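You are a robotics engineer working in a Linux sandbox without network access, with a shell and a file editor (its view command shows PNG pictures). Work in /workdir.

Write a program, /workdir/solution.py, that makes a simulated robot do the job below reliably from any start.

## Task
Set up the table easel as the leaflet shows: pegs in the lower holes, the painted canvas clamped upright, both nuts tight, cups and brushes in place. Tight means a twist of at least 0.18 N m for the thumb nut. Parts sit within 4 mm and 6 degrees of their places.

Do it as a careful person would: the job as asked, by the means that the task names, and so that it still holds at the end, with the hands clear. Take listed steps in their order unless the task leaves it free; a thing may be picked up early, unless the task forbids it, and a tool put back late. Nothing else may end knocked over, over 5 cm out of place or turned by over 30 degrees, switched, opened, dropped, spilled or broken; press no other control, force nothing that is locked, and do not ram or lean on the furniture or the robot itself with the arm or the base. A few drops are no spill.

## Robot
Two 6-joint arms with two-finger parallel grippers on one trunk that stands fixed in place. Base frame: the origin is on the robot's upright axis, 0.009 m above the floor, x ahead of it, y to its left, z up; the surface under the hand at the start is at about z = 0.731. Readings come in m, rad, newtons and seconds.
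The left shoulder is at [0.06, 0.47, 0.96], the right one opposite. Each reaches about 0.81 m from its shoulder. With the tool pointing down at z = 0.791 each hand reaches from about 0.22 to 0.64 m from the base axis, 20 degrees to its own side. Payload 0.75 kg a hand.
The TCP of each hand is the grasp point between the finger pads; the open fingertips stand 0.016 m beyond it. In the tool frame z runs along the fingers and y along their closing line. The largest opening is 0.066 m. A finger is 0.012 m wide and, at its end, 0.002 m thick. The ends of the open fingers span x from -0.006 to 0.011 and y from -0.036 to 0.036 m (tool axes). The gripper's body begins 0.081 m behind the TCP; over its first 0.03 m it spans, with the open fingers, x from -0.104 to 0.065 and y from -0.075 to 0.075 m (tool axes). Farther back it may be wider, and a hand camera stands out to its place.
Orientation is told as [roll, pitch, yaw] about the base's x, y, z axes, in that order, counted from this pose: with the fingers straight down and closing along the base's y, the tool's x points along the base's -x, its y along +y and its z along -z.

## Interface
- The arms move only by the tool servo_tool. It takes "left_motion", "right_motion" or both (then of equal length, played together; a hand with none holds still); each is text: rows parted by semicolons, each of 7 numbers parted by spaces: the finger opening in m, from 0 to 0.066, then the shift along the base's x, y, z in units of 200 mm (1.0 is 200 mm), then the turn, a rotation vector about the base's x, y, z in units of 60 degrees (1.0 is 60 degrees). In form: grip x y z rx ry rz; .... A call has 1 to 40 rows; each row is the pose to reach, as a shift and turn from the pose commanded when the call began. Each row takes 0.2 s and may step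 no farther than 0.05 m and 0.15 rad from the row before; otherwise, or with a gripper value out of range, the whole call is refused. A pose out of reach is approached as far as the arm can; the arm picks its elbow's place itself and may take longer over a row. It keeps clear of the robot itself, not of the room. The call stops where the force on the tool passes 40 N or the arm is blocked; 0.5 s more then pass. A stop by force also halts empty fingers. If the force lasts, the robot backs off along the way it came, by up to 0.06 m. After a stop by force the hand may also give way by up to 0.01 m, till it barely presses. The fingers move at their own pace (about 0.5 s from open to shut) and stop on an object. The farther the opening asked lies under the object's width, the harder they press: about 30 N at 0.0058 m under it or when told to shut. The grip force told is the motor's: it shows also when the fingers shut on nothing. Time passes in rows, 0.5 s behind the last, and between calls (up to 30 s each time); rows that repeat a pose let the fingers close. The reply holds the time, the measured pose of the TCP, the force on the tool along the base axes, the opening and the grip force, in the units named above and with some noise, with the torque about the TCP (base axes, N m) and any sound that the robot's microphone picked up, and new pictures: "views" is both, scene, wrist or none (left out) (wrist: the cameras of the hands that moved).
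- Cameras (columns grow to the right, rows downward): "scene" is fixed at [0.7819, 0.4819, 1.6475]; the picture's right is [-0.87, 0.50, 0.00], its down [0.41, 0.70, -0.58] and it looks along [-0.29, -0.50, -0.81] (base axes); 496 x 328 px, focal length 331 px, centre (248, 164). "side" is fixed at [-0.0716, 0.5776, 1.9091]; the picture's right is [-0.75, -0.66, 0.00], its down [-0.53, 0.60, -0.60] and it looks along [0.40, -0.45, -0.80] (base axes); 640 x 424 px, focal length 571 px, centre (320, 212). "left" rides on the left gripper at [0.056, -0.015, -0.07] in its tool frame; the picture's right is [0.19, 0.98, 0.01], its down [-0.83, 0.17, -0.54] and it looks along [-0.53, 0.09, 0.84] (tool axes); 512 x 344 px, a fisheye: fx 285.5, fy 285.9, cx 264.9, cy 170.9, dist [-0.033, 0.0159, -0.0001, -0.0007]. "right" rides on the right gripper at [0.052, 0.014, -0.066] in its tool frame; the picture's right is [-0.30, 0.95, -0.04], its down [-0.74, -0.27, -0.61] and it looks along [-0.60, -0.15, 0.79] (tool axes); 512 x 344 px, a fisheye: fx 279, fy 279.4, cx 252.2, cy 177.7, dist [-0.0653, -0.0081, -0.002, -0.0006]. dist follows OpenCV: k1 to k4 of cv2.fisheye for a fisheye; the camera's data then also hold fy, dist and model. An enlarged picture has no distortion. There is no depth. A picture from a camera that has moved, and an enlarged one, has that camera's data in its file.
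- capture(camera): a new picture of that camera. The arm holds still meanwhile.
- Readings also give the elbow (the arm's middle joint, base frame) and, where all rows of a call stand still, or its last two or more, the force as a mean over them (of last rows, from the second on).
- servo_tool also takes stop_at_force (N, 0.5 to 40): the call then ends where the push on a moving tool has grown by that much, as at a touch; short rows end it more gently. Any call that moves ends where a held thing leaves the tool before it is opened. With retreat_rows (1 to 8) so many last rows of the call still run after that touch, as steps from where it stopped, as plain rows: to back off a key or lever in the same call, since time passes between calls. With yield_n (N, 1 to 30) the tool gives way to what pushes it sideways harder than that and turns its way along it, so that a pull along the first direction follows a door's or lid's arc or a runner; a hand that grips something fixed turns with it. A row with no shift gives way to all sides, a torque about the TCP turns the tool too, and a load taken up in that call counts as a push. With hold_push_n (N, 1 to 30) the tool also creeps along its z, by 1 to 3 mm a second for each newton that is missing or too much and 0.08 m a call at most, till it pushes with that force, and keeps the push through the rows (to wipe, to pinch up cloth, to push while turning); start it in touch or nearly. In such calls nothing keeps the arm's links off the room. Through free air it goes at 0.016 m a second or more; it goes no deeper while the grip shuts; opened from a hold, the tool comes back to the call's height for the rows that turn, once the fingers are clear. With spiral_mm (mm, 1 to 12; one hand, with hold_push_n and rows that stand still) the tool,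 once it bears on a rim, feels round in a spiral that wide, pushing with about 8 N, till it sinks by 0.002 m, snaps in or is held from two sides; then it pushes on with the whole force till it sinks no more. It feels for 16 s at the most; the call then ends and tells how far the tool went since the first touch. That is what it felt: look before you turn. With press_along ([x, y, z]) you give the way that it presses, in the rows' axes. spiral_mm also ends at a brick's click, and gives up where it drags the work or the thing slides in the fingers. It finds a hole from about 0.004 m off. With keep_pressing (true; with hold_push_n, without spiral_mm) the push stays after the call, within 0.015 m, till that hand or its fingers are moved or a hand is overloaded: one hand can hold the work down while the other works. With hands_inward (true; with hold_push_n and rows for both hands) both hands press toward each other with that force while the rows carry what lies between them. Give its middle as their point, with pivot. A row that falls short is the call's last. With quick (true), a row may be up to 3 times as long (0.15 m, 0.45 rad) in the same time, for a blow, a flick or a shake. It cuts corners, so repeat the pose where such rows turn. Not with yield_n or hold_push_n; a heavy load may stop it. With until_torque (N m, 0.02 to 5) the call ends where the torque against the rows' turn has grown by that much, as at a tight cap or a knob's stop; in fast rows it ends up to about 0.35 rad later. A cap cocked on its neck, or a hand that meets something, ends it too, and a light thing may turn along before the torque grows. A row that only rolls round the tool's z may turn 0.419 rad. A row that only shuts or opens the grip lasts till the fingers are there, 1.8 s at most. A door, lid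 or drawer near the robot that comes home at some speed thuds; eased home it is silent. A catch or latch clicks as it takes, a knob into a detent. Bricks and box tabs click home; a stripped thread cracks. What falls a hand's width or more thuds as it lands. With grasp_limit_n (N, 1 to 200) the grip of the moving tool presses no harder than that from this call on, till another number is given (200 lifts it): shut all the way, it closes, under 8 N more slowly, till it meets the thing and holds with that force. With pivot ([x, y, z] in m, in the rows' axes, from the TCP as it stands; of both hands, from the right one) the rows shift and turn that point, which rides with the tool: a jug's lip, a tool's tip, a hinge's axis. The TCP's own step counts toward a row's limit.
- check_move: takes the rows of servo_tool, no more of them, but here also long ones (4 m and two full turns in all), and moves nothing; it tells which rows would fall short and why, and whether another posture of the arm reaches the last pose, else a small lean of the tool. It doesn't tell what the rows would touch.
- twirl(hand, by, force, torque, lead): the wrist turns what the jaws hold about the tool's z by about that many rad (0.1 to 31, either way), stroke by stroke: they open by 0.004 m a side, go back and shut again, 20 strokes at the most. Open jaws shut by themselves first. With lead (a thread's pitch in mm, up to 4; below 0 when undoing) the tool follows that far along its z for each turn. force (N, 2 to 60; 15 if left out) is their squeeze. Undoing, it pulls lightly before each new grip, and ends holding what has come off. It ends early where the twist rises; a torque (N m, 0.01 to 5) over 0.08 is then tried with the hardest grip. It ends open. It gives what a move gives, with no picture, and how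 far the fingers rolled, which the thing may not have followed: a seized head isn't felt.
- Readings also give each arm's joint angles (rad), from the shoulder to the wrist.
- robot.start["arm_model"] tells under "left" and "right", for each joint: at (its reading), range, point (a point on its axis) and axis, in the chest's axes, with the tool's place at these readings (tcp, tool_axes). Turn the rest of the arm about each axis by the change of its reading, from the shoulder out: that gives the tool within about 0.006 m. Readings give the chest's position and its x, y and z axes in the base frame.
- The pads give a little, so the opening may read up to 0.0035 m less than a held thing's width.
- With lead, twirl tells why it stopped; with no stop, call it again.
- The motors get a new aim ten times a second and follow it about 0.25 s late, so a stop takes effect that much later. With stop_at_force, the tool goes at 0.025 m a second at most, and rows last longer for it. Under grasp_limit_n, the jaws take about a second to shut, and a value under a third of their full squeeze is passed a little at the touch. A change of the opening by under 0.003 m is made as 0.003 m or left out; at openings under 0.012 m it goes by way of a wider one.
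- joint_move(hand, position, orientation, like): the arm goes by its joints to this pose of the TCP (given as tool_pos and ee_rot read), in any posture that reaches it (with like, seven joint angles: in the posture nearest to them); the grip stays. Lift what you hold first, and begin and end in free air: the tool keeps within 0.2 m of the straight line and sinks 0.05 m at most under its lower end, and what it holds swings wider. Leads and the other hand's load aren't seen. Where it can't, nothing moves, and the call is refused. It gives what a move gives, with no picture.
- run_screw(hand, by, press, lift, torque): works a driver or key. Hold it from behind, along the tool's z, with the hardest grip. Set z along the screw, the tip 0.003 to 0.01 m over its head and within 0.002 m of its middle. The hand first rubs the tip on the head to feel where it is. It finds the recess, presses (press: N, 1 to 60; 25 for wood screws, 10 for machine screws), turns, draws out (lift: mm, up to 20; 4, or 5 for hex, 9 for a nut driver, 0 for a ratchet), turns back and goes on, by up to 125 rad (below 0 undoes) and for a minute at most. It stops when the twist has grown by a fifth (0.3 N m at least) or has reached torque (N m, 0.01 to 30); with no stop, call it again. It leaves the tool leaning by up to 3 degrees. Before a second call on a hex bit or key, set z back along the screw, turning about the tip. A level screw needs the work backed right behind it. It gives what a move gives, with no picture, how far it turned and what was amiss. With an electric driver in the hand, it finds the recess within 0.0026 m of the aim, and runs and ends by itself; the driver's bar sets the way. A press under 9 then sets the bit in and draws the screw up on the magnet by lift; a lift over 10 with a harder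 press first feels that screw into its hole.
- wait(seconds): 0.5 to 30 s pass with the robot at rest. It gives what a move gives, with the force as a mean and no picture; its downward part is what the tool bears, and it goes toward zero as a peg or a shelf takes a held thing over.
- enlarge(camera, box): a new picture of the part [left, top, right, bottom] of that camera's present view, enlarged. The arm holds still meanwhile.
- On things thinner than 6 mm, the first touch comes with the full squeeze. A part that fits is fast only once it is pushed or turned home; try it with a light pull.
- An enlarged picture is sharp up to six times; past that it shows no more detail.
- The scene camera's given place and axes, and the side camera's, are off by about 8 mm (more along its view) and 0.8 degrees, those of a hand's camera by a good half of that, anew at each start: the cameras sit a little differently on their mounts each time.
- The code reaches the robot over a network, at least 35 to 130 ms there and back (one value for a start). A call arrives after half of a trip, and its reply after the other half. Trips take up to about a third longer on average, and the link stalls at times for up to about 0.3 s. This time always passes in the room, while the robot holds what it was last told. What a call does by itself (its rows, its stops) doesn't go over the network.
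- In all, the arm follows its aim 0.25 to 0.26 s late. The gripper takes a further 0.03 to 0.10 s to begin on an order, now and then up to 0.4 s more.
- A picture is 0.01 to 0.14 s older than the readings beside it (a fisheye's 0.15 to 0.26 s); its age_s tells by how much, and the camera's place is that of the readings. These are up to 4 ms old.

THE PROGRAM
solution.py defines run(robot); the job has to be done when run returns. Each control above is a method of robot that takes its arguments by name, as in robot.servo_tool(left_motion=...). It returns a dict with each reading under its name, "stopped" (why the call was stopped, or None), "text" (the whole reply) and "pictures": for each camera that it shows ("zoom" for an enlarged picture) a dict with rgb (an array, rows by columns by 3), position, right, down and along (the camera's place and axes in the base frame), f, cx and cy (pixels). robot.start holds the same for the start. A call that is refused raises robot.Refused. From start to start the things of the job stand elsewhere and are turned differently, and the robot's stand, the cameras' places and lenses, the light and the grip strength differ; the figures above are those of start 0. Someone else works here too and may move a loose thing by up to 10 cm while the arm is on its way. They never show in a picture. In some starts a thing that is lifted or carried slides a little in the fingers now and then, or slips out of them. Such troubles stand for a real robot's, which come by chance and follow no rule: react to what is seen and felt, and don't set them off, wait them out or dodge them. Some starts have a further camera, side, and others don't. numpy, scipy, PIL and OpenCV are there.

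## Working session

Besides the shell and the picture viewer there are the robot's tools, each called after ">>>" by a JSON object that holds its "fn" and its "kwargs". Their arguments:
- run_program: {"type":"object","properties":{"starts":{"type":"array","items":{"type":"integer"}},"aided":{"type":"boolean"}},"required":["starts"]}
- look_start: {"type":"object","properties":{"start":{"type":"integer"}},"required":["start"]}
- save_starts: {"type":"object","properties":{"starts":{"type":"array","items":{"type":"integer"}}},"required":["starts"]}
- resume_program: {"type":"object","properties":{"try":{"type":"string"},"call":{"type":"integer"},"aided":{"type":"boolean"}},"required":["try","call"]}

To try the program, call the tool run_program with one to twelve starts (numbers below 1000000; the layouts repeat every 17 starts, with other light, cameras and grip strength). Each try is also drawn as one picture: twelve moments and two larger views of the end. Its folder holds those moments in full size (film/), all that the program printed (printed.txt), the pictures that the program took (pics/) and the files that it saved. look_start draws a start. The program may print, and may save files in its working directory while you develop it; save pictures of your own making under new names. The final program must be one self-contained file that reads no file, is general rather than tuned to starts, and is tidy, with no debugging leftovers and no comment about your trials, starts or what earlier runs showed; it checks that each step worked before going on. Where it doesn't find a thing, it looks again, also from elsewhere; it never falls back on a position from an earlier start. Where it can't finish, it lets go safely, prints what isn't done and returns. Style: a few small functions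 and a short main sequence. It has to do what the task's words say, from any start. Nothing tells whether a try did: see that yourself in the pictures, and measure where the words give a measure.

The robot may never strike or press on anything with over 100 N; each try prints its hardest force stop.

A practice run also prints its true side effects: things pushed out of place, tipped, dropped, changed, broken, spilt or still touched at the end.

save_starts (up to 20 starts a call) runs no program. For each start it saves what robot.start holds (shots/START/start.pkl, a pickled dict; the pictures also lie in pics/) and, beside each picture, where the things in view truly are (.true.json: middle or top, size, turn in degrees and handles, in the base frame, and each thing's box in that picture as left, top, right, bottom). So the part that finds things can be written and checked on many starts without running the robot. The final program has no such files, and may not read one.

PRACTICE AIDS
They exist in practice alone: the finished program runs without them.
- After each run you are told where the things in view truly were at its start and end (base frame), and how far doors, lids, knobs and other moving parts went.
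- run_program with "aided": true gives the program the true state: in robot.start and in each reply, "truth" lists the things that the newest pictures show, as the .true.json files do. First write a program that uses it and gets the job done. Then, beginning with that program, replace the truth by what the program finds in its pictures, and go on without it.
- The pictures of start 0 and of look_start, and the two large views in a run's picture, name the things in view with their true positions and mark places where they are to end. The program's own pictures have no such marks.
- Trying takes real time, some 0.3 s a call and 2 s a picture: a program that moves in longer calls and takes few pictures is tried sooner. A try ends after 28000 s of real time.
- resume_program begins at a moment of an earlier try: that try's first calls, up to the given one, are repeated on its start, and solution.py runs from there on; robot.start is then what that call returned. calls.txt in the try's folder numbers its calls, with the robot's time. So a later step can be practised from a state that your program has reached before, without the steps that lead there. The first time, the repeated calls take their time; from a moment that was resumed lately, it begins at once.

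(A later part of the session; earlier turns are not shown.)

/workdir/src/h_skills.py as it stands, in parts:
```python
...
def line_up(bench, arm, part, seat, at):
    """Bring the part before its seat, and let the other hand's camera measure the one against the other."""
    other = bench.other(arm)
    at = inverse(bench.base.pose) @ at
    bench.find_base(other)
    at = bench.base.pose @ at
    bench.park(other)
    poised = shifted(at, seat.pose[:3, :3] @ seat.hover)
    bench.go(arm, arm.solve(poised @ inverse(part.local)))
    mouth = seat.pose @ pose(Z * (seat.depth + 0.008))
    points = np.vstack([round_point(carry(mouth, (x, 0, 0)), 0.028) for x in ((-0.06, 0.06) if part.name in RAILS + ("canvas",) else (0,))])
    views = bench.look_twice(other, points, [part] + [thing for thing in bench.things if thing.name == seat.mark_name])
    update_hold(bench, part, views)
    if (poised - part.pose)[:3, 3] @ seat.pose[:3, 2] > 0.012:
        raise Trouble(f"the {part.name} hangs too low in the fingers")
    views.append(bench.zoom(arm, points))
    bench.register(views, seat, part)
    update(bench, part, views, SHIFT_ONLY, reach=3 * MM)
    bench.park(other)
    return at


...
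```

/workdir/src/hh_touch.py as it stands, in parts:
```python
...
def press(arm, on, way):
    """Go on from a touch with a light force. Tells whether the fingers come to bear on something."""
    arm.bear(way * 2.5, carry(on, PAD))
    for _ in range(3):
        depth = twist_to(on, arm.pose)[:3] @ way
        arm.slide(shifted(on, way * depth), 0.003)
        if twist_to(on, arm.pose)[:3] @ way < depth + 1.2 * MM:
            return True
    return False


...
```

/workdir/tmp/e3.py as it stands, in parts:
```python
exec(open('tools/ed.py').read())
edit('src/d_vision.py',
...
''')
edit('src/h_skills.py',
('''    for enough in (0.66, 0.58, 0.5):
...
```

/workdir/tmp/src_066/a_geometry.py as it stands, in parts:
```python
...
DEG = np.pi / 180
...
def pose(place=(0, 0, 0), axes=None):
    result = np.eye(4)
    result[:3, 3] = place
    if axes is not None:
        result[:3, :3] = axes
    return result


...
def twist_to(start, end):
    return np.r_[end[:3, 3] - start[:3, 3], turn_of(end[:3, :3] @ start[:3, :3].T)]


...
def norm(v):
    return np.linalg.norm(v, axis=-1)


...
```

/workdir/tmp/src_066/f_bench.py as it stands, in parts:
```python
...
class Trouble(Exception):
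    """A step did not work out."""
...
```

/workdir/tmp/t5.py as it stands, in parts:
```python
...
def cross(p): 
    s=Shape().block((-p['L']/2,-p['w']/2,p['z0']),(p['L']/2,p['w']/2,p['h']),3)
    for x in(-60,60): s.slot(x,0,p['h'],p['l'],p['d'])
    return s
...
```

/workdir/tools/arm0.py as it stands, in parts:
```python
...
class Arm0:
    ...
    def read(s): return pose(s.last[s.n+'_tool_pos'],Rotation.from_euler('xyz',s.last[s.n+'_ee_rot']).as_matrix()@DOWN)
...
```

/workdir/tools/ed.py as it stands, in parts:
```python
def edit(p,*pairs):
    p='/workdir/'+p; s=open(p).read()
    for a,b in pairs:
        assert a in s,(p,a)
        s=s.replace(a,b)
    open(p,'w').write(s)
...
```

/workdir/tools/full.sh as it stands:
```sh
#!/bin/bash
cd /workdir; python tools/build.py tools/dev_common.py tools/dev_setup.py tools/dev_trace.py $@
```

>>> {"fn": "resume_program", "kwargs": {"try": "066_start108", "call": 603}}

```text
start 108: the program ran to its end; ended at 2333 s after 638 calls; force stops 0; side effects: none; picture: runs/067_start108/film.png
truly, at the start (base frame, m): easel base middle [0.456, -0.05, 0.772], turned 78.0 degrees; easel upright middle [0.631, 0.079, 0.858], turned 86.0 degrees; rest peg middle [0.535, -0.26, 0.757], turned 90.0 degrees; easel upright middle [0.619, -0.06, 0.858], turned 85.0 degrees; rest peg middle [0.369, -0.223, 0.757], turned 99.0 degrees; cross rail middle [0.36, 0.252, 0.747], turned 84.0 degrees; picture ledge middle [0.451, 0.269, 0.751], turned 78.0 degrees; top clamp middle [0.555, 0.27, 0.75], turned -82.0 degrees; head rail middle [0.644, 0.275, 0.746], turned 91.0 degrees; painted canvas middle [0.609, -0.295, 0.79], turned 85.0 degrees; dipper cup middle [0.419, -0.25, 0.76], turned -107.0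 degrees; dipper cup middle [0.458, -0.471, 0.754], turned -64.0 degrees; blue stencil brush middle [0.5, -0.326, 0.801], turned 17.0 degrees; green stencil brush middle [0.509, -0.287, 0.796], turned -66.0 degrees; yellow stencil brush middle [0.515, -0.222, 0.791], turned -64.0 degrees; thumb nut middle [0.619, -0.404, 0.748], turned -27.0 degrees
truly, at the end (base frame, m): easel base middle [0.457, -0.05, 0.772], turned 78.0 degrees; easel upright middle [0.454, 0.011, 0.881], turned 77.0 degrees; easel upright middle [0.428, -0.105, 0.881], turned 78.0 degrees; rest peg middle [0.447, -0.11, 0.823], turned 84.0 degrees; cross rail middle [0.454, -0.05, 0.807], turned 78.0 degrees; picture ledge middle [0.458, -0.051, 0.841], turned 78.0 degrees; top clamp middle [0.436, -0.046, 0.946], turned 78.0 degrees; head rail middle [0.424, -0.043, 0.98], turned 77.0 degrees; painted canvas middle [0.453, -0.049, 0.894], turned 77.0 degrees; dipper cup middle [0.42, -0.249, 0.76], turned -107.0 degrees; dipper cup middle [0.458, -0.471, 0.754], turned -64.0 degrees; blue stencil brush middle [0.5, -0.326, 0.801], turned 17.0 degrees; green stencil brush middle [0.422, -0.363, 0.796], turned 54.0 degrees; yellow stencil brush middle [0.515, -0.222, 0.791], turned -64.0 degrees; thumb nut middle [0.434, 0.016, 0.993], turned 63.0 degrees; thumb nut middle [0.409, -0.101, 0.993], turned -21.0 degrees
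fitted 11 [1241 t2333 cpu66] MB 799
```

```bash
cd /workdir; grep -v "register\|STATE\|plan\|examine\| take \|find_base\|line_up\|update_hold" runs/067_start108/log.txt | cut -c1-190
```

```text
STEP 7 clamp [606 t1088 cpu1]
    sink [0. 0.] 0 [-0.2  0.2 64.6] -> [-1.  -0.3 -0.5] [-0.3  0.1 -0.2] F [-0. -1.  2.] w 44.5 20.9 [654 t1165 cpu6]
    3 misplacement clamp moved [-2.  -0.1  1.1 -1.5 -2.8 -0.1] sup 0.75 373 0.76
  MISPLACED clamp [-0.5  1.7  1.4] tilt 3.1
STEP 8 head rail [663 t1178 cpu10]
    sink [0. 0.] 0 [ 0.7 -0.1 25.9] -> [-1.9 -1.3  1.5] [-0.4  0.5  0.2] F [ 1. -0.  6.] w 21.1 21.2 [707 t1244 cpu13]
    6 misplacement head rail moved [-1.9 -2.1  1.4  0.  -0.4  0.3] sup 0.93 299 0.92
  MISPLACED head rail [-2.5  1.2  1.6] tilt 0.4
STEP 9 nut [716 t1256 cpu14]
    sink [0. 0.] 0 [ 0.  -0.2  7.1] -> [ 2.3 -0.7 -1. ] [-0.1 -0.6 -0.1] F [ 3. -0.  9.] w 25.6 20.8 [760 t1333 cpu20]
    9 misplacement nut moved [-0.5  1.4  0.4 -1.4 -0.4  3.8] sup 0.86 139 0.89
  MISPLACED nut [1.3 0.8 0.5] tilt 0.9
  touch left [0.13 0.72 0.68] [-0.5 -0.3  0.7] [-2.9  1.3  1.2] [778 t1371 cpu31]
  press True [ 0.9  1.1 -1.5] [-3.5  2.6  2.6]
    9 come nut moved [-0.6  0.3 -0.5 -0.6 -0.1  3.8] sup 0.86 78 0.92
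  helper [ 0.7  0.9 -1.6] [-3.2  2.4  2.2]
    stroke 1 right 165 (165.0, 6) 0.12  165 [ 1.2 -0.1 -0.2] T 0.06 F [-1.  1. -2.] 0.0259 [789 t1391 cpu31]
    stroke 7 right 165 (165.0, 6) 0.12  165 [ 1.   0.4 -1.4] T 0.03 F [ 2. -1. -2.] 0.0256 [813 t1477 cpu31]
    stroke 13 right 165 (165.0, 6) 0.12  165 [ 0.4 -0.4 -2.2] T 0.02 F [ 6. -3. -2.] 0.0256 [837 t1564 cpu32]
    stroke 14 right 165 (165.0, 6) 0.12 STOP 42 [ 0.6 -0.2 -1.8] T -0.02 F [ 0. -0. -2.] 0.0256 [841 t1576 cpu32]
    stroke 15 right 165 (100.5, 2) 0.12 STOP 75 [0.5 0.5 1.4] T 0.01 F [ 1. -1. -1.] 0.0253 [846 t1584 cpu32]
    twist 0.28 idle [ 1  4 -2  0 -2  1  0 -2  4] T [ 5  8 16 20 28 25 21 11 10] w [ 9  6  6  6  6  6  9 12 12] drift 1.4 lever 0.0 [870 t1612 cpu32]
    twist 0.2 idle [ 2 -2  4 -2  5  2  4  0 -1] T [17  7  6 12 20 22 20 16 13] w [12 12  9  6  6  6  9 12 12] drift 0.9 lever -0.01 [892 t1640 cpu32]
    twist 0.26 idle [ 4  1  0 -1 -3  1  0 -3  0] T [13 13  6  6 14 26 23 19  1] w [12 12  9  6  3  6  6  9  9] drift 1.6 lever -0.0 [914 t1667 cpu32]
    twist 0.24 idle [-1 -1  0  2  2 -1  2  1  0] T [13 12 11  2  9 22 24 16 14] w [12 12  9  6  6  6  6  9 12] drift 2.1 lever -0.0 [936 t1695 cpu32]
  helper [ 0.9  0.2 -1.9] [-1.5  0.8  2.3]
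  ASTRAY [942 t1704 cpu33] left [-0.3  0.1  7.4 -0.7 -0.4  0.3] joints [ 0.7 -0.1 -1.3 -0.8  1.2  0.4] at [ 13. -27. 113.   0.  94.  13.] ['tighten', 'park', 'go', '_']
    10 misplacement nut moved [ 0.2  0.3 -0.1  1.3 -0.7 -8.5] sup 0.89 161 0.92
  MISPLACED nut [-0.7  1.4 -5.5] tilt 0.5
STEP 10 nut [951 t1719 cpu35]
    sink [0. 0.] 0 [-0.6 -0.2  7.8] -> [ 0.1  0.6 -1. ] [-0.1 -0.1 -0.2] F [-2.  1.  3.] w 25.6 21.0 [997 t1794 cpu42]
    13 misplacement nut moved [-0.7  1.1 -0.2  1.  -0.4 -5.7] sup 0.89 166 0.91
  MISPLACED nut [ 0.9  1.  -0. ] tilt 0.2
  touch right [-0.36  0.54  0.76] [-0.   0.4  0.3] [-1.1 -1.5  0.4] [1013 t1834 cpu54]
  press True [ 0.8 -0.4 -2.3] [-2.3 -1.5  2.9]
    13 come nut moved [-2.   0.4 -0.5  1.3 -0.4 -6.8] sup 0.84 78 0.9
  helper [ 0.9 -0.4 -2.4] [-3.2 -0.2  1.9]
    stroke 1 left 135 (135.0, 6) 0.12  135 [-0.2  0.6 -1.6] T 0.02 F [ 3.  4. -0.] 0.0256 [1024 t1854 cpu54]
    stroke 7 left 135 (135.0, 6) 0.12  134 [-0.1  0.5  0.2] T 0.04 F [5. 5. 1.] 0.0262 [1048 t1930 cpu54]
    stroke 13 left 135 (135.0, 6) 0.12  135 [ 0.3 -2.5 -0.2] T 0.06 F [3. 4. 1.] 0.0256 [1072 t2009 cpu54]
    stroke 17 left 135 (135.0, 6) 0.12 STOP 18 [-0.7  1.1  1. ] T -0.13 F [ 3.  4. -4.] 0.0256 [1088 t2060 cpu55]
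    stroke 18 left 135 (85.5, 2) 0.12 STOP 54 [ 0.5  0.  -0.8] T 0.01 F [0. 1. 1.] 0.0256 [1093 t2066 cpu55]
    twist 0.26 idle [ 2  4 -2  2  0  5 -1 -1  1] T [18 22 27 19 19 15  7  7  2] w [ 6  6  6  9 12 12 12  9  6] drift 1.6 lever 0.0 [1117 t2095 cpu55]
    twist 0.23 idle [-1 -3 -1  0  2 -1  1 -1  3] T [-1 12 19 22 18 15 11 10 -2] w [ 6  6  6  6  9 12 12  9  6] drift 0.9 lever -0.0 [1139 t2122 cpu55]
  helper [ 1.1 -0.5 -2. ] [-1.   0.3  2.1]
    14 misplacement nut moved [ 0.3 -0.5 -1.4 -0.  -0.2 -0.1] sup 0.79 163 0.83
  MISPLACED nut [-1.6  1.5 -7. ] tilt 0.2
  ASTRAY [1156 t2153 cpu57] right [-0.9  2.7  5.7 -0.2  0.7 -0. ] joints [ 0.  -0.  -1.5  0.9  0.9 -1.7] at [ 78.  18.  99. -55.  77.  90.] ['canvas_offset', 'look', 'go', '_']
    15 canvas_offset canvas moved [-0.3  0.1 -0.1 -0.2 -0.6  0.2] sup 0.87 286 0.82
  CANVAS [ 0.1  0.3 -0. ]
    16 canvas_offset canvas moved [-0.1  0.3 -0.  -0.1 -0.7  0. ] sup 0.89 344 0.85
  CANVAS [ 0.3  0.2 -0. ]
    17 canvas_offset canvas moved [-0.5  0.3 -0.1 -0.2 -0.7 -0.3] sup 0.94 381 0.9
  CANVAS [ 0.1  0.5 -0. ]
    18 canvas_offset canvas moved [ 0.   0.2 -0.  -0.2 -0.6  0.1] sup 0.98 343 0.93
  CANVAS [0.2 0.  0. ]
    19 misplacement ledge moved [-0.7 -0.2 -0.5  0.9  2.9  0.1] sup 0.9 293 0.91
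  MISPLACED ledge [-0.3  0.7 -0.3] tilt 3.0
    20 misplacement clamp moved [-0.1 -0.3  0.5 -0.3 -1.2 -0.1] sup 0.87 277 0.88
  MISPLACED clamp [-0.4 -0.   0.5] tilt 1.2
```

```bash
cd /workdir && sed -i 's/arm.bear(way \* 2.5, carry(on, PAD))/arm.bear(way * 3.5, carry(on, PAD))/' src/hh_touch.py; sed -n '/STEP 0/,/STEP 2/p' runs/066_start118/log.txt | grep -v "STATE\|examine\|find_base" | cut -c1-160; for s in 102 103 107; do sed -n '/STEP 0/,/STEP 1/p' runs/066_start$s/log.txt | grep "sink\|hold\|line_up" | cut -c1-160; done
```

```text
STEP 0 upright [124 t282 cpu95]
  plan [132 t297 cpu96] upright 1.08 left pad [ 0. -8. 68.] z [ 0.   -0.95 -0.31] y [1. 0. 0.] seat
    0 take upright moved [-0.9  0.2 -0.9 -0.4 -0.2  0.5] sup 0.79 350 0.67
  plan [144 t315 cpu96] upright 0.28 left pad [ 0. -8. 68.] z [ 0.   -0.95 -0.31] y [1. 0. 0.] seat
    1 update_hold upright moved [ 1.6 -0.3  1.4  0.  -0.4  0. ] sup 0.82 292 0.67
    register [0.7 0.2 0.2]~[0.3 0.4] [ 0.5  0.6 -0.4]~[0.3 0.4] [0. 0. 0.]~[1.9 1.9]
    2 line_up upright moved [ 0.7  0.5 -0.6 -0.  -0.   0. ] sup 0.89 245 0.83
    sink [0. 0.] 0 [ 0.1  0.  36.7] -> [ 0.3  0.7 33.3] [ 0.4  0.2 -0.1] F [-1. -1.  3.] w 17.0 21.8 [173 t355 cpu98]
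    sink [1.4 0. ] 0 [ 1.4  0.6 38.6] -> [ 1.4  2.6 34.5] [ 0.4  0.2 -0.2] F [-1. -1.  3.] w 17.0 22.0 [175 t357 cpu98]
  TROUBLE [177 t359 cpu98] ('the upright sticks',) ['<module>', 'run', 'install', 'put_in', 'set_down', 'run']
  plan [177 t359 cpu98] upright 0.28 left pad [-0. -6. 66.] z [ 0.   -0.95 -0.32] y [ 1. -0.  0.] seat
    3 update_hold upright moved [-0.6 -0.3  0.5 -0.   0.  -0. ] sup 0.88 303 0.67
    register [0.6 0.4 0.4]~[0.3 0.4] [ 0.7  0.7 -0.3]~[0.3 0.4] [0. 0. 0.]~[1.9 1.9]
    4 line_up upright moved [ 0.9  0.6 -0.  -0.  -0.  -0. ] sup 0.93 254 0.81
    sink [0. 0.] 0 [ 0.3  0.1 37.2] -> [ 0.2  0.7 33.5] [ 0.3  0.1 -0.1] F [-1. -1.  4.] w 17.0 22.2 [199 t393 cpu101]
    sink [-1.  1.] 0 [-1.3  1.3 36.6] -> [ 0.2  1.1 33.3] [ 0.5  0.1 -0.3] F [-1. -2.  4.] w 17.0 22.0 [209 t402 cpu101]
  TROUBLE [211 t405 cpu101] ('the upright sticks',) ['<module>', 'run', 'install', 'put_in', 'set_down', 'run']
  plan [211 t405 cpu101] upright 0.28 left pad [-0. -6. 66.] z [ 0.   -0.95 -0.32] y [1. 0. 0.] seat
    4 search_hold upright moved [-1.1 -0.5  1.  -0.   0.4  0. ] sup 0.83 779 0.68
    5 update_hold upright moved [-0.4 -0.3 -0.4 -0.   0.2  0. ] sup 0.89 307 0.72
    register [0.4 0.7 0.1]~[0.3 0.3] [ 0.5  0.9 -0. ]~[0.3 0.4] [0. 0. 0.]~[1.9 1.9]
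    6 line_up upright moved [ 0.3  1.1 -0.2  0.   0.   0. ] sup 0.86 253 0.84
    sink [0. 0.] 0 [ 0.3 -0.2 36.5] -> [ 0.9  0.7 34. ] [ 0.4  0.2 -0.4] F [-5. -2.  4.] w 17.0 22.0 [238 t450 cpu109]
    sink [ 0.1 -1.4] 0 [-0.  -1.3 38.2] -> [-0.2  0.5 -0. ] [ 0.1  0.1 -0.2] F [-0. -1.  3.] w 17.0 21.3 [246 t458 cpu109]
    register [0.6 0.7 0.3]~[0.3 0.4] [ 0.3  0.5 -0.2]~[0.3 0.4]
    7 misplacement upright moved [-0.3 -0.   1.  -0.   0.5  0.2] sup 0.86 620 0.78
  MISPLACED upright [-0.  -0.5  1. ] tilt 0.5
STEP 1 upright [255 t471 cpu110]
  plan [264 t489 cpu111] upright 1.0 right pad [ 0. -7. 66.] z [ 0.   -0.87 -0.5 ] y [1. 0. 0.] seat
    8 take upright moved [-0.1 -0.6  0.1 -0.1 -0.   0. ] sup 0.62 295 0.65
  plan [273 t501 cpu111] upright 0.22 right pad [ 0. -7. 66.] z [ 0.   -0.87 -0.5 ] y [1. 0. 0.] seat
    9 update_hold upright moved [-0.6  0.3 -1.  -0.1 -0.8 -0.2] sup 0.6 354 0.62
    register [ 0.6  0.3 -0.1]~[0.3 0.4] [ 2.6 -1.5 -0.8]~[0.3 0.4] [0.4 0.7 1.2]~[0.4 0.6]
    10 line_up upright moved [ 0.9 -0.   0.8 -0.   0.   0. ] sup 0.62 277 0.67
    sink [0. 0.] 0 [ 0.1 -0.3 35.9] -> [-1.3  0.2 33.3] [0.4 0.1 0.2] F [ 0. -2.  5.] w 17.0 22.2 [296 t543 cpu116]
    sink [1.4 0. ] 0 [ 1.1  0.5 37.1] -> [ 1.6  1.5 34.7] [ 0.7 -0.2  0.4] F [ 1. -2.  5.] w 17.0 21.5 [300 t546 cpu116]
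  TROUBLE [302 t549 cpu116] ('the upright sticks',) ['<module>', 'run', 'install', 'put_in', 'set_down', 'run']
  plan [302 t549 cpu117] upright 0.23 right pad [-0. -8. 66.] z [ 0.   -0.86 -0.51] y [1. 0. 0.] seat
    11 update_hold upright moved [-1.1 -0.3  0.4 -0.5  1.8 -0.3] sup 0.76 349 0.69
    register [ 0.3 -0.5  0.1]~[0.3 0.4] [ 1.3 -1.  -0.5]~[0.3 0.4] [ 0.3 -0.4  1.3]~[0.4 0.6]
    12 line_up upright moved [ 0.6 -0.7 -0.5 -0.   0.   0. ] sup 0.77 279 0.72
    sink [0. 0.] 0 [-0.3 -0.2 37. ] -> [-1.1  1.6 22.1] [0.5 0.3 0.3] F [ 1. -2.  7.] w 17.0 22.3 [331 t592 cpu119]
    sink [0. 0.] 10 [-1.1  1.6 22.1] -> [-1.1  1.8 20.6] [0.7 0.2 0.4] F [ 0. -1. 17.] w 17.0 22.0 [332 t593 cpu119]
    sink [0. 0.] 22 [-1.1  1.8 20.6] -> [ 0.9 -5.  -1.4] [-1.4 -0.3  0.3] F [-2.  4. 17.] w 17.0 21.4 [333 t594 cpu119]
    register [ 1.1 -0.6  1.9]~[0.8 0.8] [ 1.7  0.7 -0.5]~[0.6 0.6]
    13 misplacement upright moved [-1.9 -0.3  1.4  0.1  0.6  0.5] sup 0.86 638 0.75
  MISPLACED upright [ 0.1 -2.2  1.1] tilt 0.6
STEP 2 cross rail [343 t609 cpu121]
    2 update_hold upright moved [ 0.2 -0.2 -2.1  0.  -0.4  0. ] sup 0.78 346 0.9
    3 line_up upright moved [ 0.9  0.8 -0.6 -0.   0.   0. ] sup 0.94 291 0.95
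    sink [0. 0.] 0 [-0.   0.5 37.6] -> [ 0.1  0.3 32.5] [ 0.1 -0.1  0.1] F [-1.  0.  2.] w 17.0 20.9 [164 t356 cpu94]
    sink [1.4 0. ] 0 [ 1.7  0.3 37.9] -> [ 2.1  2.5 34.2] [ 0.7 -0.2  0.2] F [ 1. -1.  5.] w 17.0 20.8 [168 t360 cpu94]
    4 update_hold upright moved [-2.6 -0.8  1.2 -0.1  0.7  0. ] sup 0.78 322 0.86
    5 line_up upright moved [ 0.8 -0.3 -0.6 -0.   0.   0. ] sup 0.95 266 0.92
    sink [0. 0.] 0 [ 0.2 -0.2 38. ] -> [ 0.4  0.6 33. ] [ 0.3 -0.1 -0.2] F [ 0. -1.  3.] w 17.0 20.8 [191 t395 cpu96]
    sink [-1.  1.] 0 [-1.   0.5 38. ] -> [0.1 1.5 0.8] [ 0.3  0.  -0. ] F [-1. -2.  4.] w 17.0 21.4 [205 t409 cpu96]
    2 update_hold upright moved [ 0.8  1.2 -0.9  0.4  0.4  0.3] sup 0.81 388 0.76
    3 line_up upright moved [ 0.5  0.5 -0.  -0.  -0.  -0. ] sup 0.92 315 0.94
    sink [0. 0.] 0 [ 0.1  0.6 36.4] -> [-0.5  1.  33.1] [ 0.6  0.1 -0.3] F [0. 0. 4.] w 16.8 31.6 [185 t386 cpu108]
    sink [1.4 0. ] 0 [ 1.  -0.3 36.7] -> [ 1.4  1.6 34.7] [ 0.5 -0.1  0.3] F [ 0. -2.  3.] w 16.8 31.0 [189 t389 cpu108]
    4 update_hold upright moved [-2.8 -0.4 -0.1  0.1  0.9  0.1] sup 0.82 354 0.74
    5 line_up upright moved [ 0.6 -0.1  0.2 -0.  -0.1  0. ] sup 0.93 284 0.88
    sink [0. 0.] 0 [-0.  -0.3 35.5] -> [ 0.3  2.4 -0.6] [ 0.6 -0.1 -0.1] F [ 0. -1.  3.] w 16.8 31.7 [218 t434 cpu112]
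    1 update_hold upright moved [ 1.9 -0.1 -0.1 -0.  -1.1  0.2] sup 0.78 309 0.72
    2 line_up upright moved [ 0.1  0.2 -0.4 -0.   0.   0. ] sup 0.93 251 0.86
    sink [0. 0.] 0 [ 0.2 -0.2 36.9] -> [ 0.2  0.2 32.3] [ 0.3 -0.1 -0.2] F [-0. -0.  3.] w 17.0 23.8 [165 t338 cpu95]
    sink [1.4 0. ] 0 [ 1.9  0.1 36.6] -> [ 2.3  1.  34.1] [ 0.5 -0.2  0. ] F [-2. -2.  6.] w 17.0 23.5 [169 t342 cpu95]
    3 update_hold upright moved [-0.4  0.   0.9 -0.   0.1  0. ] sup 0.88 266 0.68
    4 line_up upright moved [ 0.   0.2 -0.5  0.   0.   0. ] sup 0.92 211 0.82
    sink [0. 0.] 0 [-0.   0.2 35.9] -> [ 0.5  1.  32.8] [ 0.6  0.1 -0.3] F [-1. -2.  4.] w 17.0 23.5 [193 t377 cpu97]
    sink [-1.  1.] 0 [-1.   0.9 36.7] -> [ 0.3  1.4 15.5] [ 0.6  0.  -0.1] F [-2. -4.  6.] w 17.0 24.6 [202 t386 cpu97]
    sink [-1.  1.] 10 [ 0.3  1.4 15.5] -> [-1.5 -2.2 -1.1] [-0.5  0.4 -0.3] F [ 1. -0. 13.] w 17.0 23.8 [203 t387 cpu97]
```

```bash
cd /workdir && sed -n '/STEP 6/,/STEP 7/p;/STEP 11/,/STEP 12/p;/STEP 13/,/STEP 14/p' runs/066_start110/log.txt | grep -v "STATE\|examine\|find_base\|register\|line_up" | cut -c1-170; sed -n '/STEP 0/,/STEP 1/p' runs/066_start110/log.txt | grep -v "STATE\|examine\|find_base\|register" | cut -c1-170 | head -30
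```

```text
STEP 6 canvas [761 t1381 cpu411]
  plan [767 t1391 cpu412] canvas 0.53 right pad [ 0.  0. 84.] z [ 0.  0. -1.] y [-0. -1. -0.] seat
    52 take canvas moved [-0.2 -0.6 -0.   0.   0.   0. ] sup 0.87 54 0.82
  plan [779 t1408 cpu412] canvas 0.33 right pad [ 0.  0. 84.] z [ 0.  0. -1.] y [-0. -1. -0.] seat
    53 update_hold canvas moved [ 2.  -6.2 -0.8 -0.3 -0.3  0.4] sup 0.79 358 0.74
    sink [0. 0.] 0 [-0.3 -0.3  9.5] -> [ 0.1  0.  -1.2] [0.3 0.  0.1] F [-1.  4.  2.] w 11.1 21.3 [802 t1455 cpu418]
    55 misplacement canvas moved [-2.7  3.5 -0.2 -0.3  1.8  1.1] sup 0.86 264 0.78
  MISPLACED canvas [-4.1 -1.5 -0.5] tilt 1.8
    56 misplacement canvas moved [-1.8  4.  -0.1 -0.6  1.7 -0. ] sup 0.96 312 0.93
  MISPLACED canvas [-4.4 -0.5 -0.2] tilt 1.8
  TROUBLE [823 t1484 cpu422] ('the canvas does not sit right',) ['_run_code', '<module>', 'run', 'install', 'put_in', 'confirm']
  plan [829 t1492 cpu423] canvas 0.63 right pad [ 0.  0. 84.] z [ 0.  0. -1.] y [-0. -1. -0.] seat
    56 take canvas moved [-0.2  0.6  0.8  0.  -0.  -0.2] sup 0.77 49 0.73
  plan [838 t1505 cpu423] canvas 0.33 right pad [ 0.  0. 84.] z [ 0.  0. -1.] y [-0. -1. -0.] seat
    57 update_hold canvas moved [ 2.3 -6.3  0.6 -0.1 -0.1  0. ] sup 0.77 249 0.71
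    sink [0. 0.] 0 [-0.1 -0.   9.2] -> [-1.   0.5 -0.3] [0.5 0.2 0. ] F [ 2. -3. -0.] w 11.1 21.0 [861 t1540 cpu425]
    59 misplacement canvas moved [-2.9  6.6 -0.7 -0.3  1.   1.3] sup 0.83 285 0.75
  MISPLACED canvas [-7.2 -0.7 -0.9] tilt 1.0
    60 misplacement canvas moved [-2.8  7.3 -1.1 -0.4  1.5  0.1] sup 0.96 253 0.93
  MISPLACED canvas [-7.8 -0.3 -1.1] tilt 1.5
  TROUBLE [882 t1566 cpu427] ('the canvas does not sit right',) ['_run_code', '<module>', 'run', 'install', 'put_in', 'confirm']
  plan [888 t1574 cpu428] canvas 0.9 right pad [-1.  0. 84.] z [-0.17  0.   -0.98] y [0. 1. 0.] seat
    60 take canvas moved [-0.5 -0.3  0.4  0.1 -0.1  0. ] sup 0.81 35 0.76
  plan [898 t1588 cpu428] canvas 0.35 right pad [-1.  0. 84.] z [-0.17  0.   -0.98] y [0. 1. 0.] seat
    60 search_hold canvas moved [-0.7 -0.2  1.   0.3  0.1 -0. ] sup 0.76 471 0.77
    61 update_hold canvas moved [ 0.2  0.7  0.6 -0.1 -0.  -0. ] sup 0.91 364 0.89
    sink [0. 0.] 0 [0.1 0.2 9.2] -> [-1.7  1.5 -0.8] [0.5 0.4 0.2] F [ 0. -0.  8.] w 11.1 20.5 [928 t1636 cpu432]
    63 misplacement canvas moved [ 0.3  0.5 -0.3 -0.3  0.6  0. ] sup 0.88 304 0.88
  MISPLACED canvas [-0.4  0.4 -0.2] tilt 0.7
STEP 7 clamp [937 t1648 cpu433]
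STEP 11 cup [1464 t2754 cpu511]
  plan [1470 t2762 cpu512] cup 0.57 right pad [ 0.  0. 24.] z [ 0.  0. -1.] y [0. 1. 0.] seat
    88 take cup moved [-0.1  0.2  0.3  0.   0.5 -0. ] sup 0.89 65 0.97
  plan [1479 t2773 cpu512] cup 0.4 right pad [ 0.  0. 24.] z [ 0.  0. -1.] y [0. 1. 0.] seat
    89 update_hold cup moved [-0.2  0.6  1.4  0.5  0.2 -0. ] sup 0.93 126 0.98
    sink [0. 0.] 0 [-0.1 -0.2 16.4] -> [-1.2  1.   7.9] [0.3 0.3 0.1] F [ 3. -5.  7.] w 34.2 12.1 [1502 t2812 cpu514]
    sink [0. 0.] 10 [-1.2  1.   7.9] -> [ 3.1 -0.1 -4.8] [-0.4 -0.4 -0.1] F [-0. -1.  6.] w 32.7 12.0 [1503 t2813 cpu514]
    91 misplacement cup moved [ 2.  -4.7  1.2 -0.4  0.3  0.4] sup 0.8 102 0.87
  MISPLACED cup [5.1 0.7 1.2] tilt 0.5
    92 misplacement cup moved [ -0.7   0.9   4.2   8.7   6.3 -16.1] sup 0.93 125 0.97
  MISPLACED cup [-1.  -0.4  4.2] tilt 10.7
  TROUBLE [1524 t2841 cpu516] ('the cup does not sit right',) ['_run_code', '<module>', 'run', 'install', 'put_in', 'confirm']
  plan [1530 t2850 cpu517] cup 0.86 right pad [ 1.  0. 24.] z [ 0.21  0.   -0.98] y [-0. -1. -0.] seat
    92 take cup moved [-0.4 -0.2  0.5 -0.  -0.1  0. ] sup 0.78 28 0.93
  plan [1539 t2862 cpu517] cup 0.37 right pad [ 1.  0. 24.] z [ 0.21  0.   -0.98] y [-0. -1. -0.] seat
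    93 update_hold cup moved [-0.8  1.9  0.1  0.1  0.1 -0. ] sup 0.88 116 0.92
    sink [0. 0.] 0 [ 0.6  0.1 14.7] -> [-0.2  0.6 -0.6] [ 0.2  0.2 -0.1] F [ 2. -3.  4.] w 32.7 11.9 [1564 t2899 cpu518]
    95 misplacement cup moved [ 0.2 -0.2 -0.2  0.1  0.2 -0.9] sup 0.92 91 0.97
  MISPLACED cup [ 0.2  0.1 -0.2] tilt 0.2
STEP 12 cup [1573 t2912 cpu519]
STEP 13 yellow brush [1623 t2989 cpu524]
  plan [1629 t2999 cpu525] yellow brush 0.63 right pad [-3.  0. 32.] z [-0.74  0.   -0.67] y [0. 1. 0.] seat
    98 take yellow brush moved [-0.5 -0.1  0.2  0.  -0.  -0. ] sup 0.9 92 0.95
  plan [1645 t3020 cpu525] yellow brush 0.23 right pad [-3.  0. 32.] z [-0.74  0.   -0.67] y [0. 1. 0.] seat
    99 update_hold yellow brush moved [-0.6  0.3 -0.6  0.2  0.7  0. ] sup 0.92 101 0.95
    sink [0. 0.] 0 [-0.2  0.4 17.2] -> [ 0.1  1.9 13.6] [0.8 0.  0.1] F [ 0. -4.  7.] w 10.5 33.4 [1668 t3063 cpu527]
    sink [1.4 0. ] 0 [ 1.7 -0.2 17.4] -> [ 3.7  2.3 14.3] [ 0.7 -0.8  0. ] F [ 3. -6. 11.] w 10.5 33.1 [1672 t3066 cpu527]
    sink [-0.7  1.2] 0 [-0.2  1.  16.9] -> [ 1.   3.4 13. ] [ 0.3 -0.5 -0.3] F [ 3. -3.  7.] w 10.5 32.7 [1678 t3071 cpu527]
    sink [-0.7 -1.2] 0 [-1.1 -1.7 17.1] -> [ 0.   1.2 13.4] [ 0.6 -0.4  0.2] F [ 1. -3.  8.] w 10.5 32.9 [1682 t3075 cpu527]
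    sink [-1.4  0. ] 0 [-1.2 -0.  16.9] -> [-0.   2.1 13.1] [ 0.4 -0.2 -0.1] F [ 1. -4.  6.] w 10.5 32.7 [1686 t3079 cpu527]
    sink [ 0.7 -1.2] 0 [ 0.8 -1.1 16.8] -> [ 1.6  0.8 13.1] [ 0.5 -0.4 -0.1] F [ 1. -3.  8.] w 10.5 33.1 [1692 t3084 cpu527]
    sink [0.7 1.2] 0 [ 0.6  1.  16.4] -> [ 1.1  3.6 12.5] [ 0.4 -0.2 -0.1] F [ 1. -3.  7.] w 10.5 33.1 [1698 t3089 cpu527]
  TROUBLE [1700 t3091 cpu527] ('the yellow brush sticks',) ['<module>', 'run', 'install', 'put_in', 'set_down', 'run']
  plan [1700 t3091 cpu527] yellow brush 0.21 right pad [-3. -0. 33.] z [-0.75 -0.   -0.66] y [-0.  1. -0.] seat
    101 update_hold yellow brush moved [-12.1   3.7   3.1   5.1  18.4   0.4] sup 0.89 92 0.92
    sink [0. 0.] 0 [-0.3  0.1 16.8] -> [-1.8  1.9 18.2] [ 0.2 -0.8  0.6] F [  5. -11.  33.] w 10.5 32.7 [1726 t3133 cpu529]
    sink [-1.  1.] 0 [-1.4  0.7 16.8] -> [-2.9  1.8 17.9] [ 0.1 -0.6  0.8] F [  3. -10.  30.] w 10.5 33.1 [1734 t3139 cpu529]
    sink [-0.3 -1.4] 0 [-0.6 -1.5 16.8] -> [-2.  -0.4 17.8] [-0.  -0.7  0.6] F [  4. -10.  30.] w 10.5 33.0 [1738 t3143 cpu529]
    sink [1.3 0.4] 0 [ 1.3  0.4 16.8] -> [-0.9  2.  18. ] [-0.  -0.9  0.9] F [  3. -12.  31.] w 10.5 33.0 [1742 t3146 cpu529]
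    sink [ 1. -1.] 0 [ 1.1 -1.3 16.6] -> [-1.1  0.2 18.3] [-0.  -1.1  1. ] F [  5. -10.  31.] w 10.5 33.4 [1748 t3151 cpu529]
    sink [0.3 1.4] 0 [ 0.2  1.8 16.9] -> [-1.9  3.  19.3] [ 0.2 -1.1  0.7] F [  6. -11.  34.] w 10.5 33.4 [1752 t3154 cpu529]
    sink [-1.3 -0.4] 0 [-1.6 -0.5 18.1] -> [-4.1  1.2 18. ] [ 0.  -0.8  0.6] F [  3. -12.  33.] w 10.5 32.9 [1754 t3156 cpu529]
  TROUBLE [1756 t3159 cpu529] ('the yellow brush sticks',) ['<module>', 'run', 'install', 'put_in', 'set_down', 'run']
  plan [1756 t3159 cpu531] yellow brush 8.71 right pad [-5. -0. 34.] z [-0.93  0.01 -0.38] y [0. 1. 0.] 138
    102 search_hold yellow brush moved [-2.   1.   1.3 -0.1 -0.  -0. ] sup 0.77 99 0.74
    103 update_hold yellow brush moved [-0.2  0.1 -0.4 -0.  -0.  -0. ] sup 0.82 139 0.85
  TROUBLE [1773 t3194 cpu535] ('the left arm did not get through',) ['run', 'install', 'put_in', 'fetch', 'take', 'go']
  plan [1773 t3194 cpu538] yellow brush 8.37 right pad [-3.  1. 32.] z [-0.93  0.01 -0.37] y [0. 1. 0.] 138
    103 search_hold yellow brush moved [-0.4 -0.4 -0.2  0.2 -0.   0. ] sup 0.76 90 0.87
    104 update_hold yellow brush moved [ 0.3 -0.   0.4 -0.2  0.3  0.2] sup 0.82 118 0.89
    104 take yellow brush moved [ 0.2 -2.9 -2.4  0.  -0.1  0. ] sup 0.8 32 0.87
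CALL 1807 servo_tool ['stopped in row 1 (left hand): the held thing left the tool; the commanded pose is now the measured one']
CALL 1808 joint_move ['heard: thud']
  TROUBLE [1810 t3247 cpu541] ('the yellow brush has slipped from the fingers',) ['run', 'install', 'put_in', 'fetch', 'take', 'check_hold']
  likeliest yellow brush (True,) 0.79 [422.  18. 754.] 82 tilt 88
  plan [1847 t3340 cpu586] yellow brush 6.6 left pad [-3.  0. 30.] z [0.74 0.   0.67] y [0. 1. 0.] 392
    105 take yellow brush moved [ 0.1  0.1 -0.5  0.   0.2 -0.1] sup 0.89 110 0.89
CALL 1861 servo_tool ['stopped in row 5 (left hand): the held thing left the tool; the commanded pose is now the measured one']
  TROUBLE [1862 t3361 cpu586] ('the yellow brush has slipped from the fingers',) ['run', 'install', 'put_in', 'fetch', 'take', 'check_hold']
  likeliest yellow brush (True,) 0.71 [414.  15. 755.] 80 tilt 89
  plan [1900 t3452 cpu668] yellow brush 7.17 left pad [ 4.  0. 30.] z [-0.59  0.    0.81] y [-0. -1. -0.] 408
    106 take yellow brush moved [-0.3  0.3 -0.1 -0.  -0.1  0. ] sup 0.88 75 0.9
  plan [1909 t3471 cpu671] yellow brush 3.4 left pad [ 4.  0. 30.] z [-0.59  0.    0.81] y [-0. -1. -0.] 329
    107 update_hold yellow brush moved [ 1.1 -0.1 -0.1  0.5  0.  -0. ] sup 0.89 125 0.87
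    107 take yellow brush moved [ 0.4 -0.1  0.2  0.1  0.   0. ] sup 0.84 55 0.92
  plan [1937 t3515 cpu673] yellow brush 0.18 right pad [-3.  0. 77.] z [-0.74  0.   -0.67] y [0. 1. 0.] seat
    108 update_hold yellow brush moved [-0.1 -0.  -1.1  0.1  0.3  0. ] sup 0.83 105 0.91
    sink [0. 0.] 0 [ 0.1  0.2 17.3] -> [ 0.9  1.7 -0.5] [ 0.3 -0.4  0.2] F [ 1. -0.  7.] w 8.7 32.9 [1968 t3564 cpu675]
    110 misplacement yellow brush moved [-0.2 -0.2  0.8  0.   0.1  0.3] sup 0.91 178 0.93
  MISPLACED yellow brush [ 0.1 -0.2  0.8] tilt 0.1
STEP 14 green brush [1978 t3582 cpu676]
STEP 0 upright [122 t272 cpu89]
  plan [128 t287 cpu91] upright 0.98 right pad [ 7.  0. 66.] z [ 0.87  0.   -0.5 ] y [0. 1. 0.] seat
    0 take upright moved [-0.3 -0.4 -0.   0.1 -0.1  0.1] sup 0.85 256 0.78
  plan [138 t302 cpu91] upright 0.23 right pad [ 7.  0. 66.] z [ 0.87  0.   -0.5 ] y [0. 1. 0.] seat
    1 update_hold upright moved [ -3.1   3.4 -11.6   2.8   0.9  -0.5] sup 0.8 215 0.81
    2 line_up upright moved [ 0.3 -0.2  0.3  0.  -0.  -0. ] sup 0.86 223 0.86
    sink [0. 0.] 0 [ 0.   0.6 37.1] -> [-0.2  1.3 33.1] [ 0.1  0.2 -0.2] F [ 1. -1.  4.] w 13.2 32.7 [161 t340 cpu93]
    sink [1.4 0. ] 0 [ 1.3  0.5 36.9] -> [ 0.4  0.4 -0.7] [-0.1  0.4 -0.2] F [ 1. -2.  3.] w 13.2 33.0 [176 t353 cpu93]
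    3 misplacement upright moved [-0.  -0.   0.4 -0.   0.6  0.1] sup 0.87 548 0.79
  MISPLACED upright [ 0.  -0.1  0.4] tilt 0.6
STEP 1 upright [185 t366 cpu94]
```

```bash
cd /workdir && python - <<'E'
exec(open('tools/ed.py').read())
edit('src/h_skills.py',('''    if (poised - part.pose)[:3, 3] @ seat.pose[:3, 2] > 0.012:
        raise Trouble(f"the {part.name} hangs too low in the fingers")
''','''    slip = twist_to(poised, part.pose)
    if abs(slip[:3] @ seat.pose[:3, 2]) > 0.012 or norm(np.cross(slip[3:], seat.pose[:3, 2])) > 8 * DEG:
        raise Trouble(f"the {part.name} has moved too far in the fingers for this plan")
'''))
E
tools/full.sh; rm -rf tmp/src_068; cp -r src tmp/src_068
```

```text
2539 lines
```

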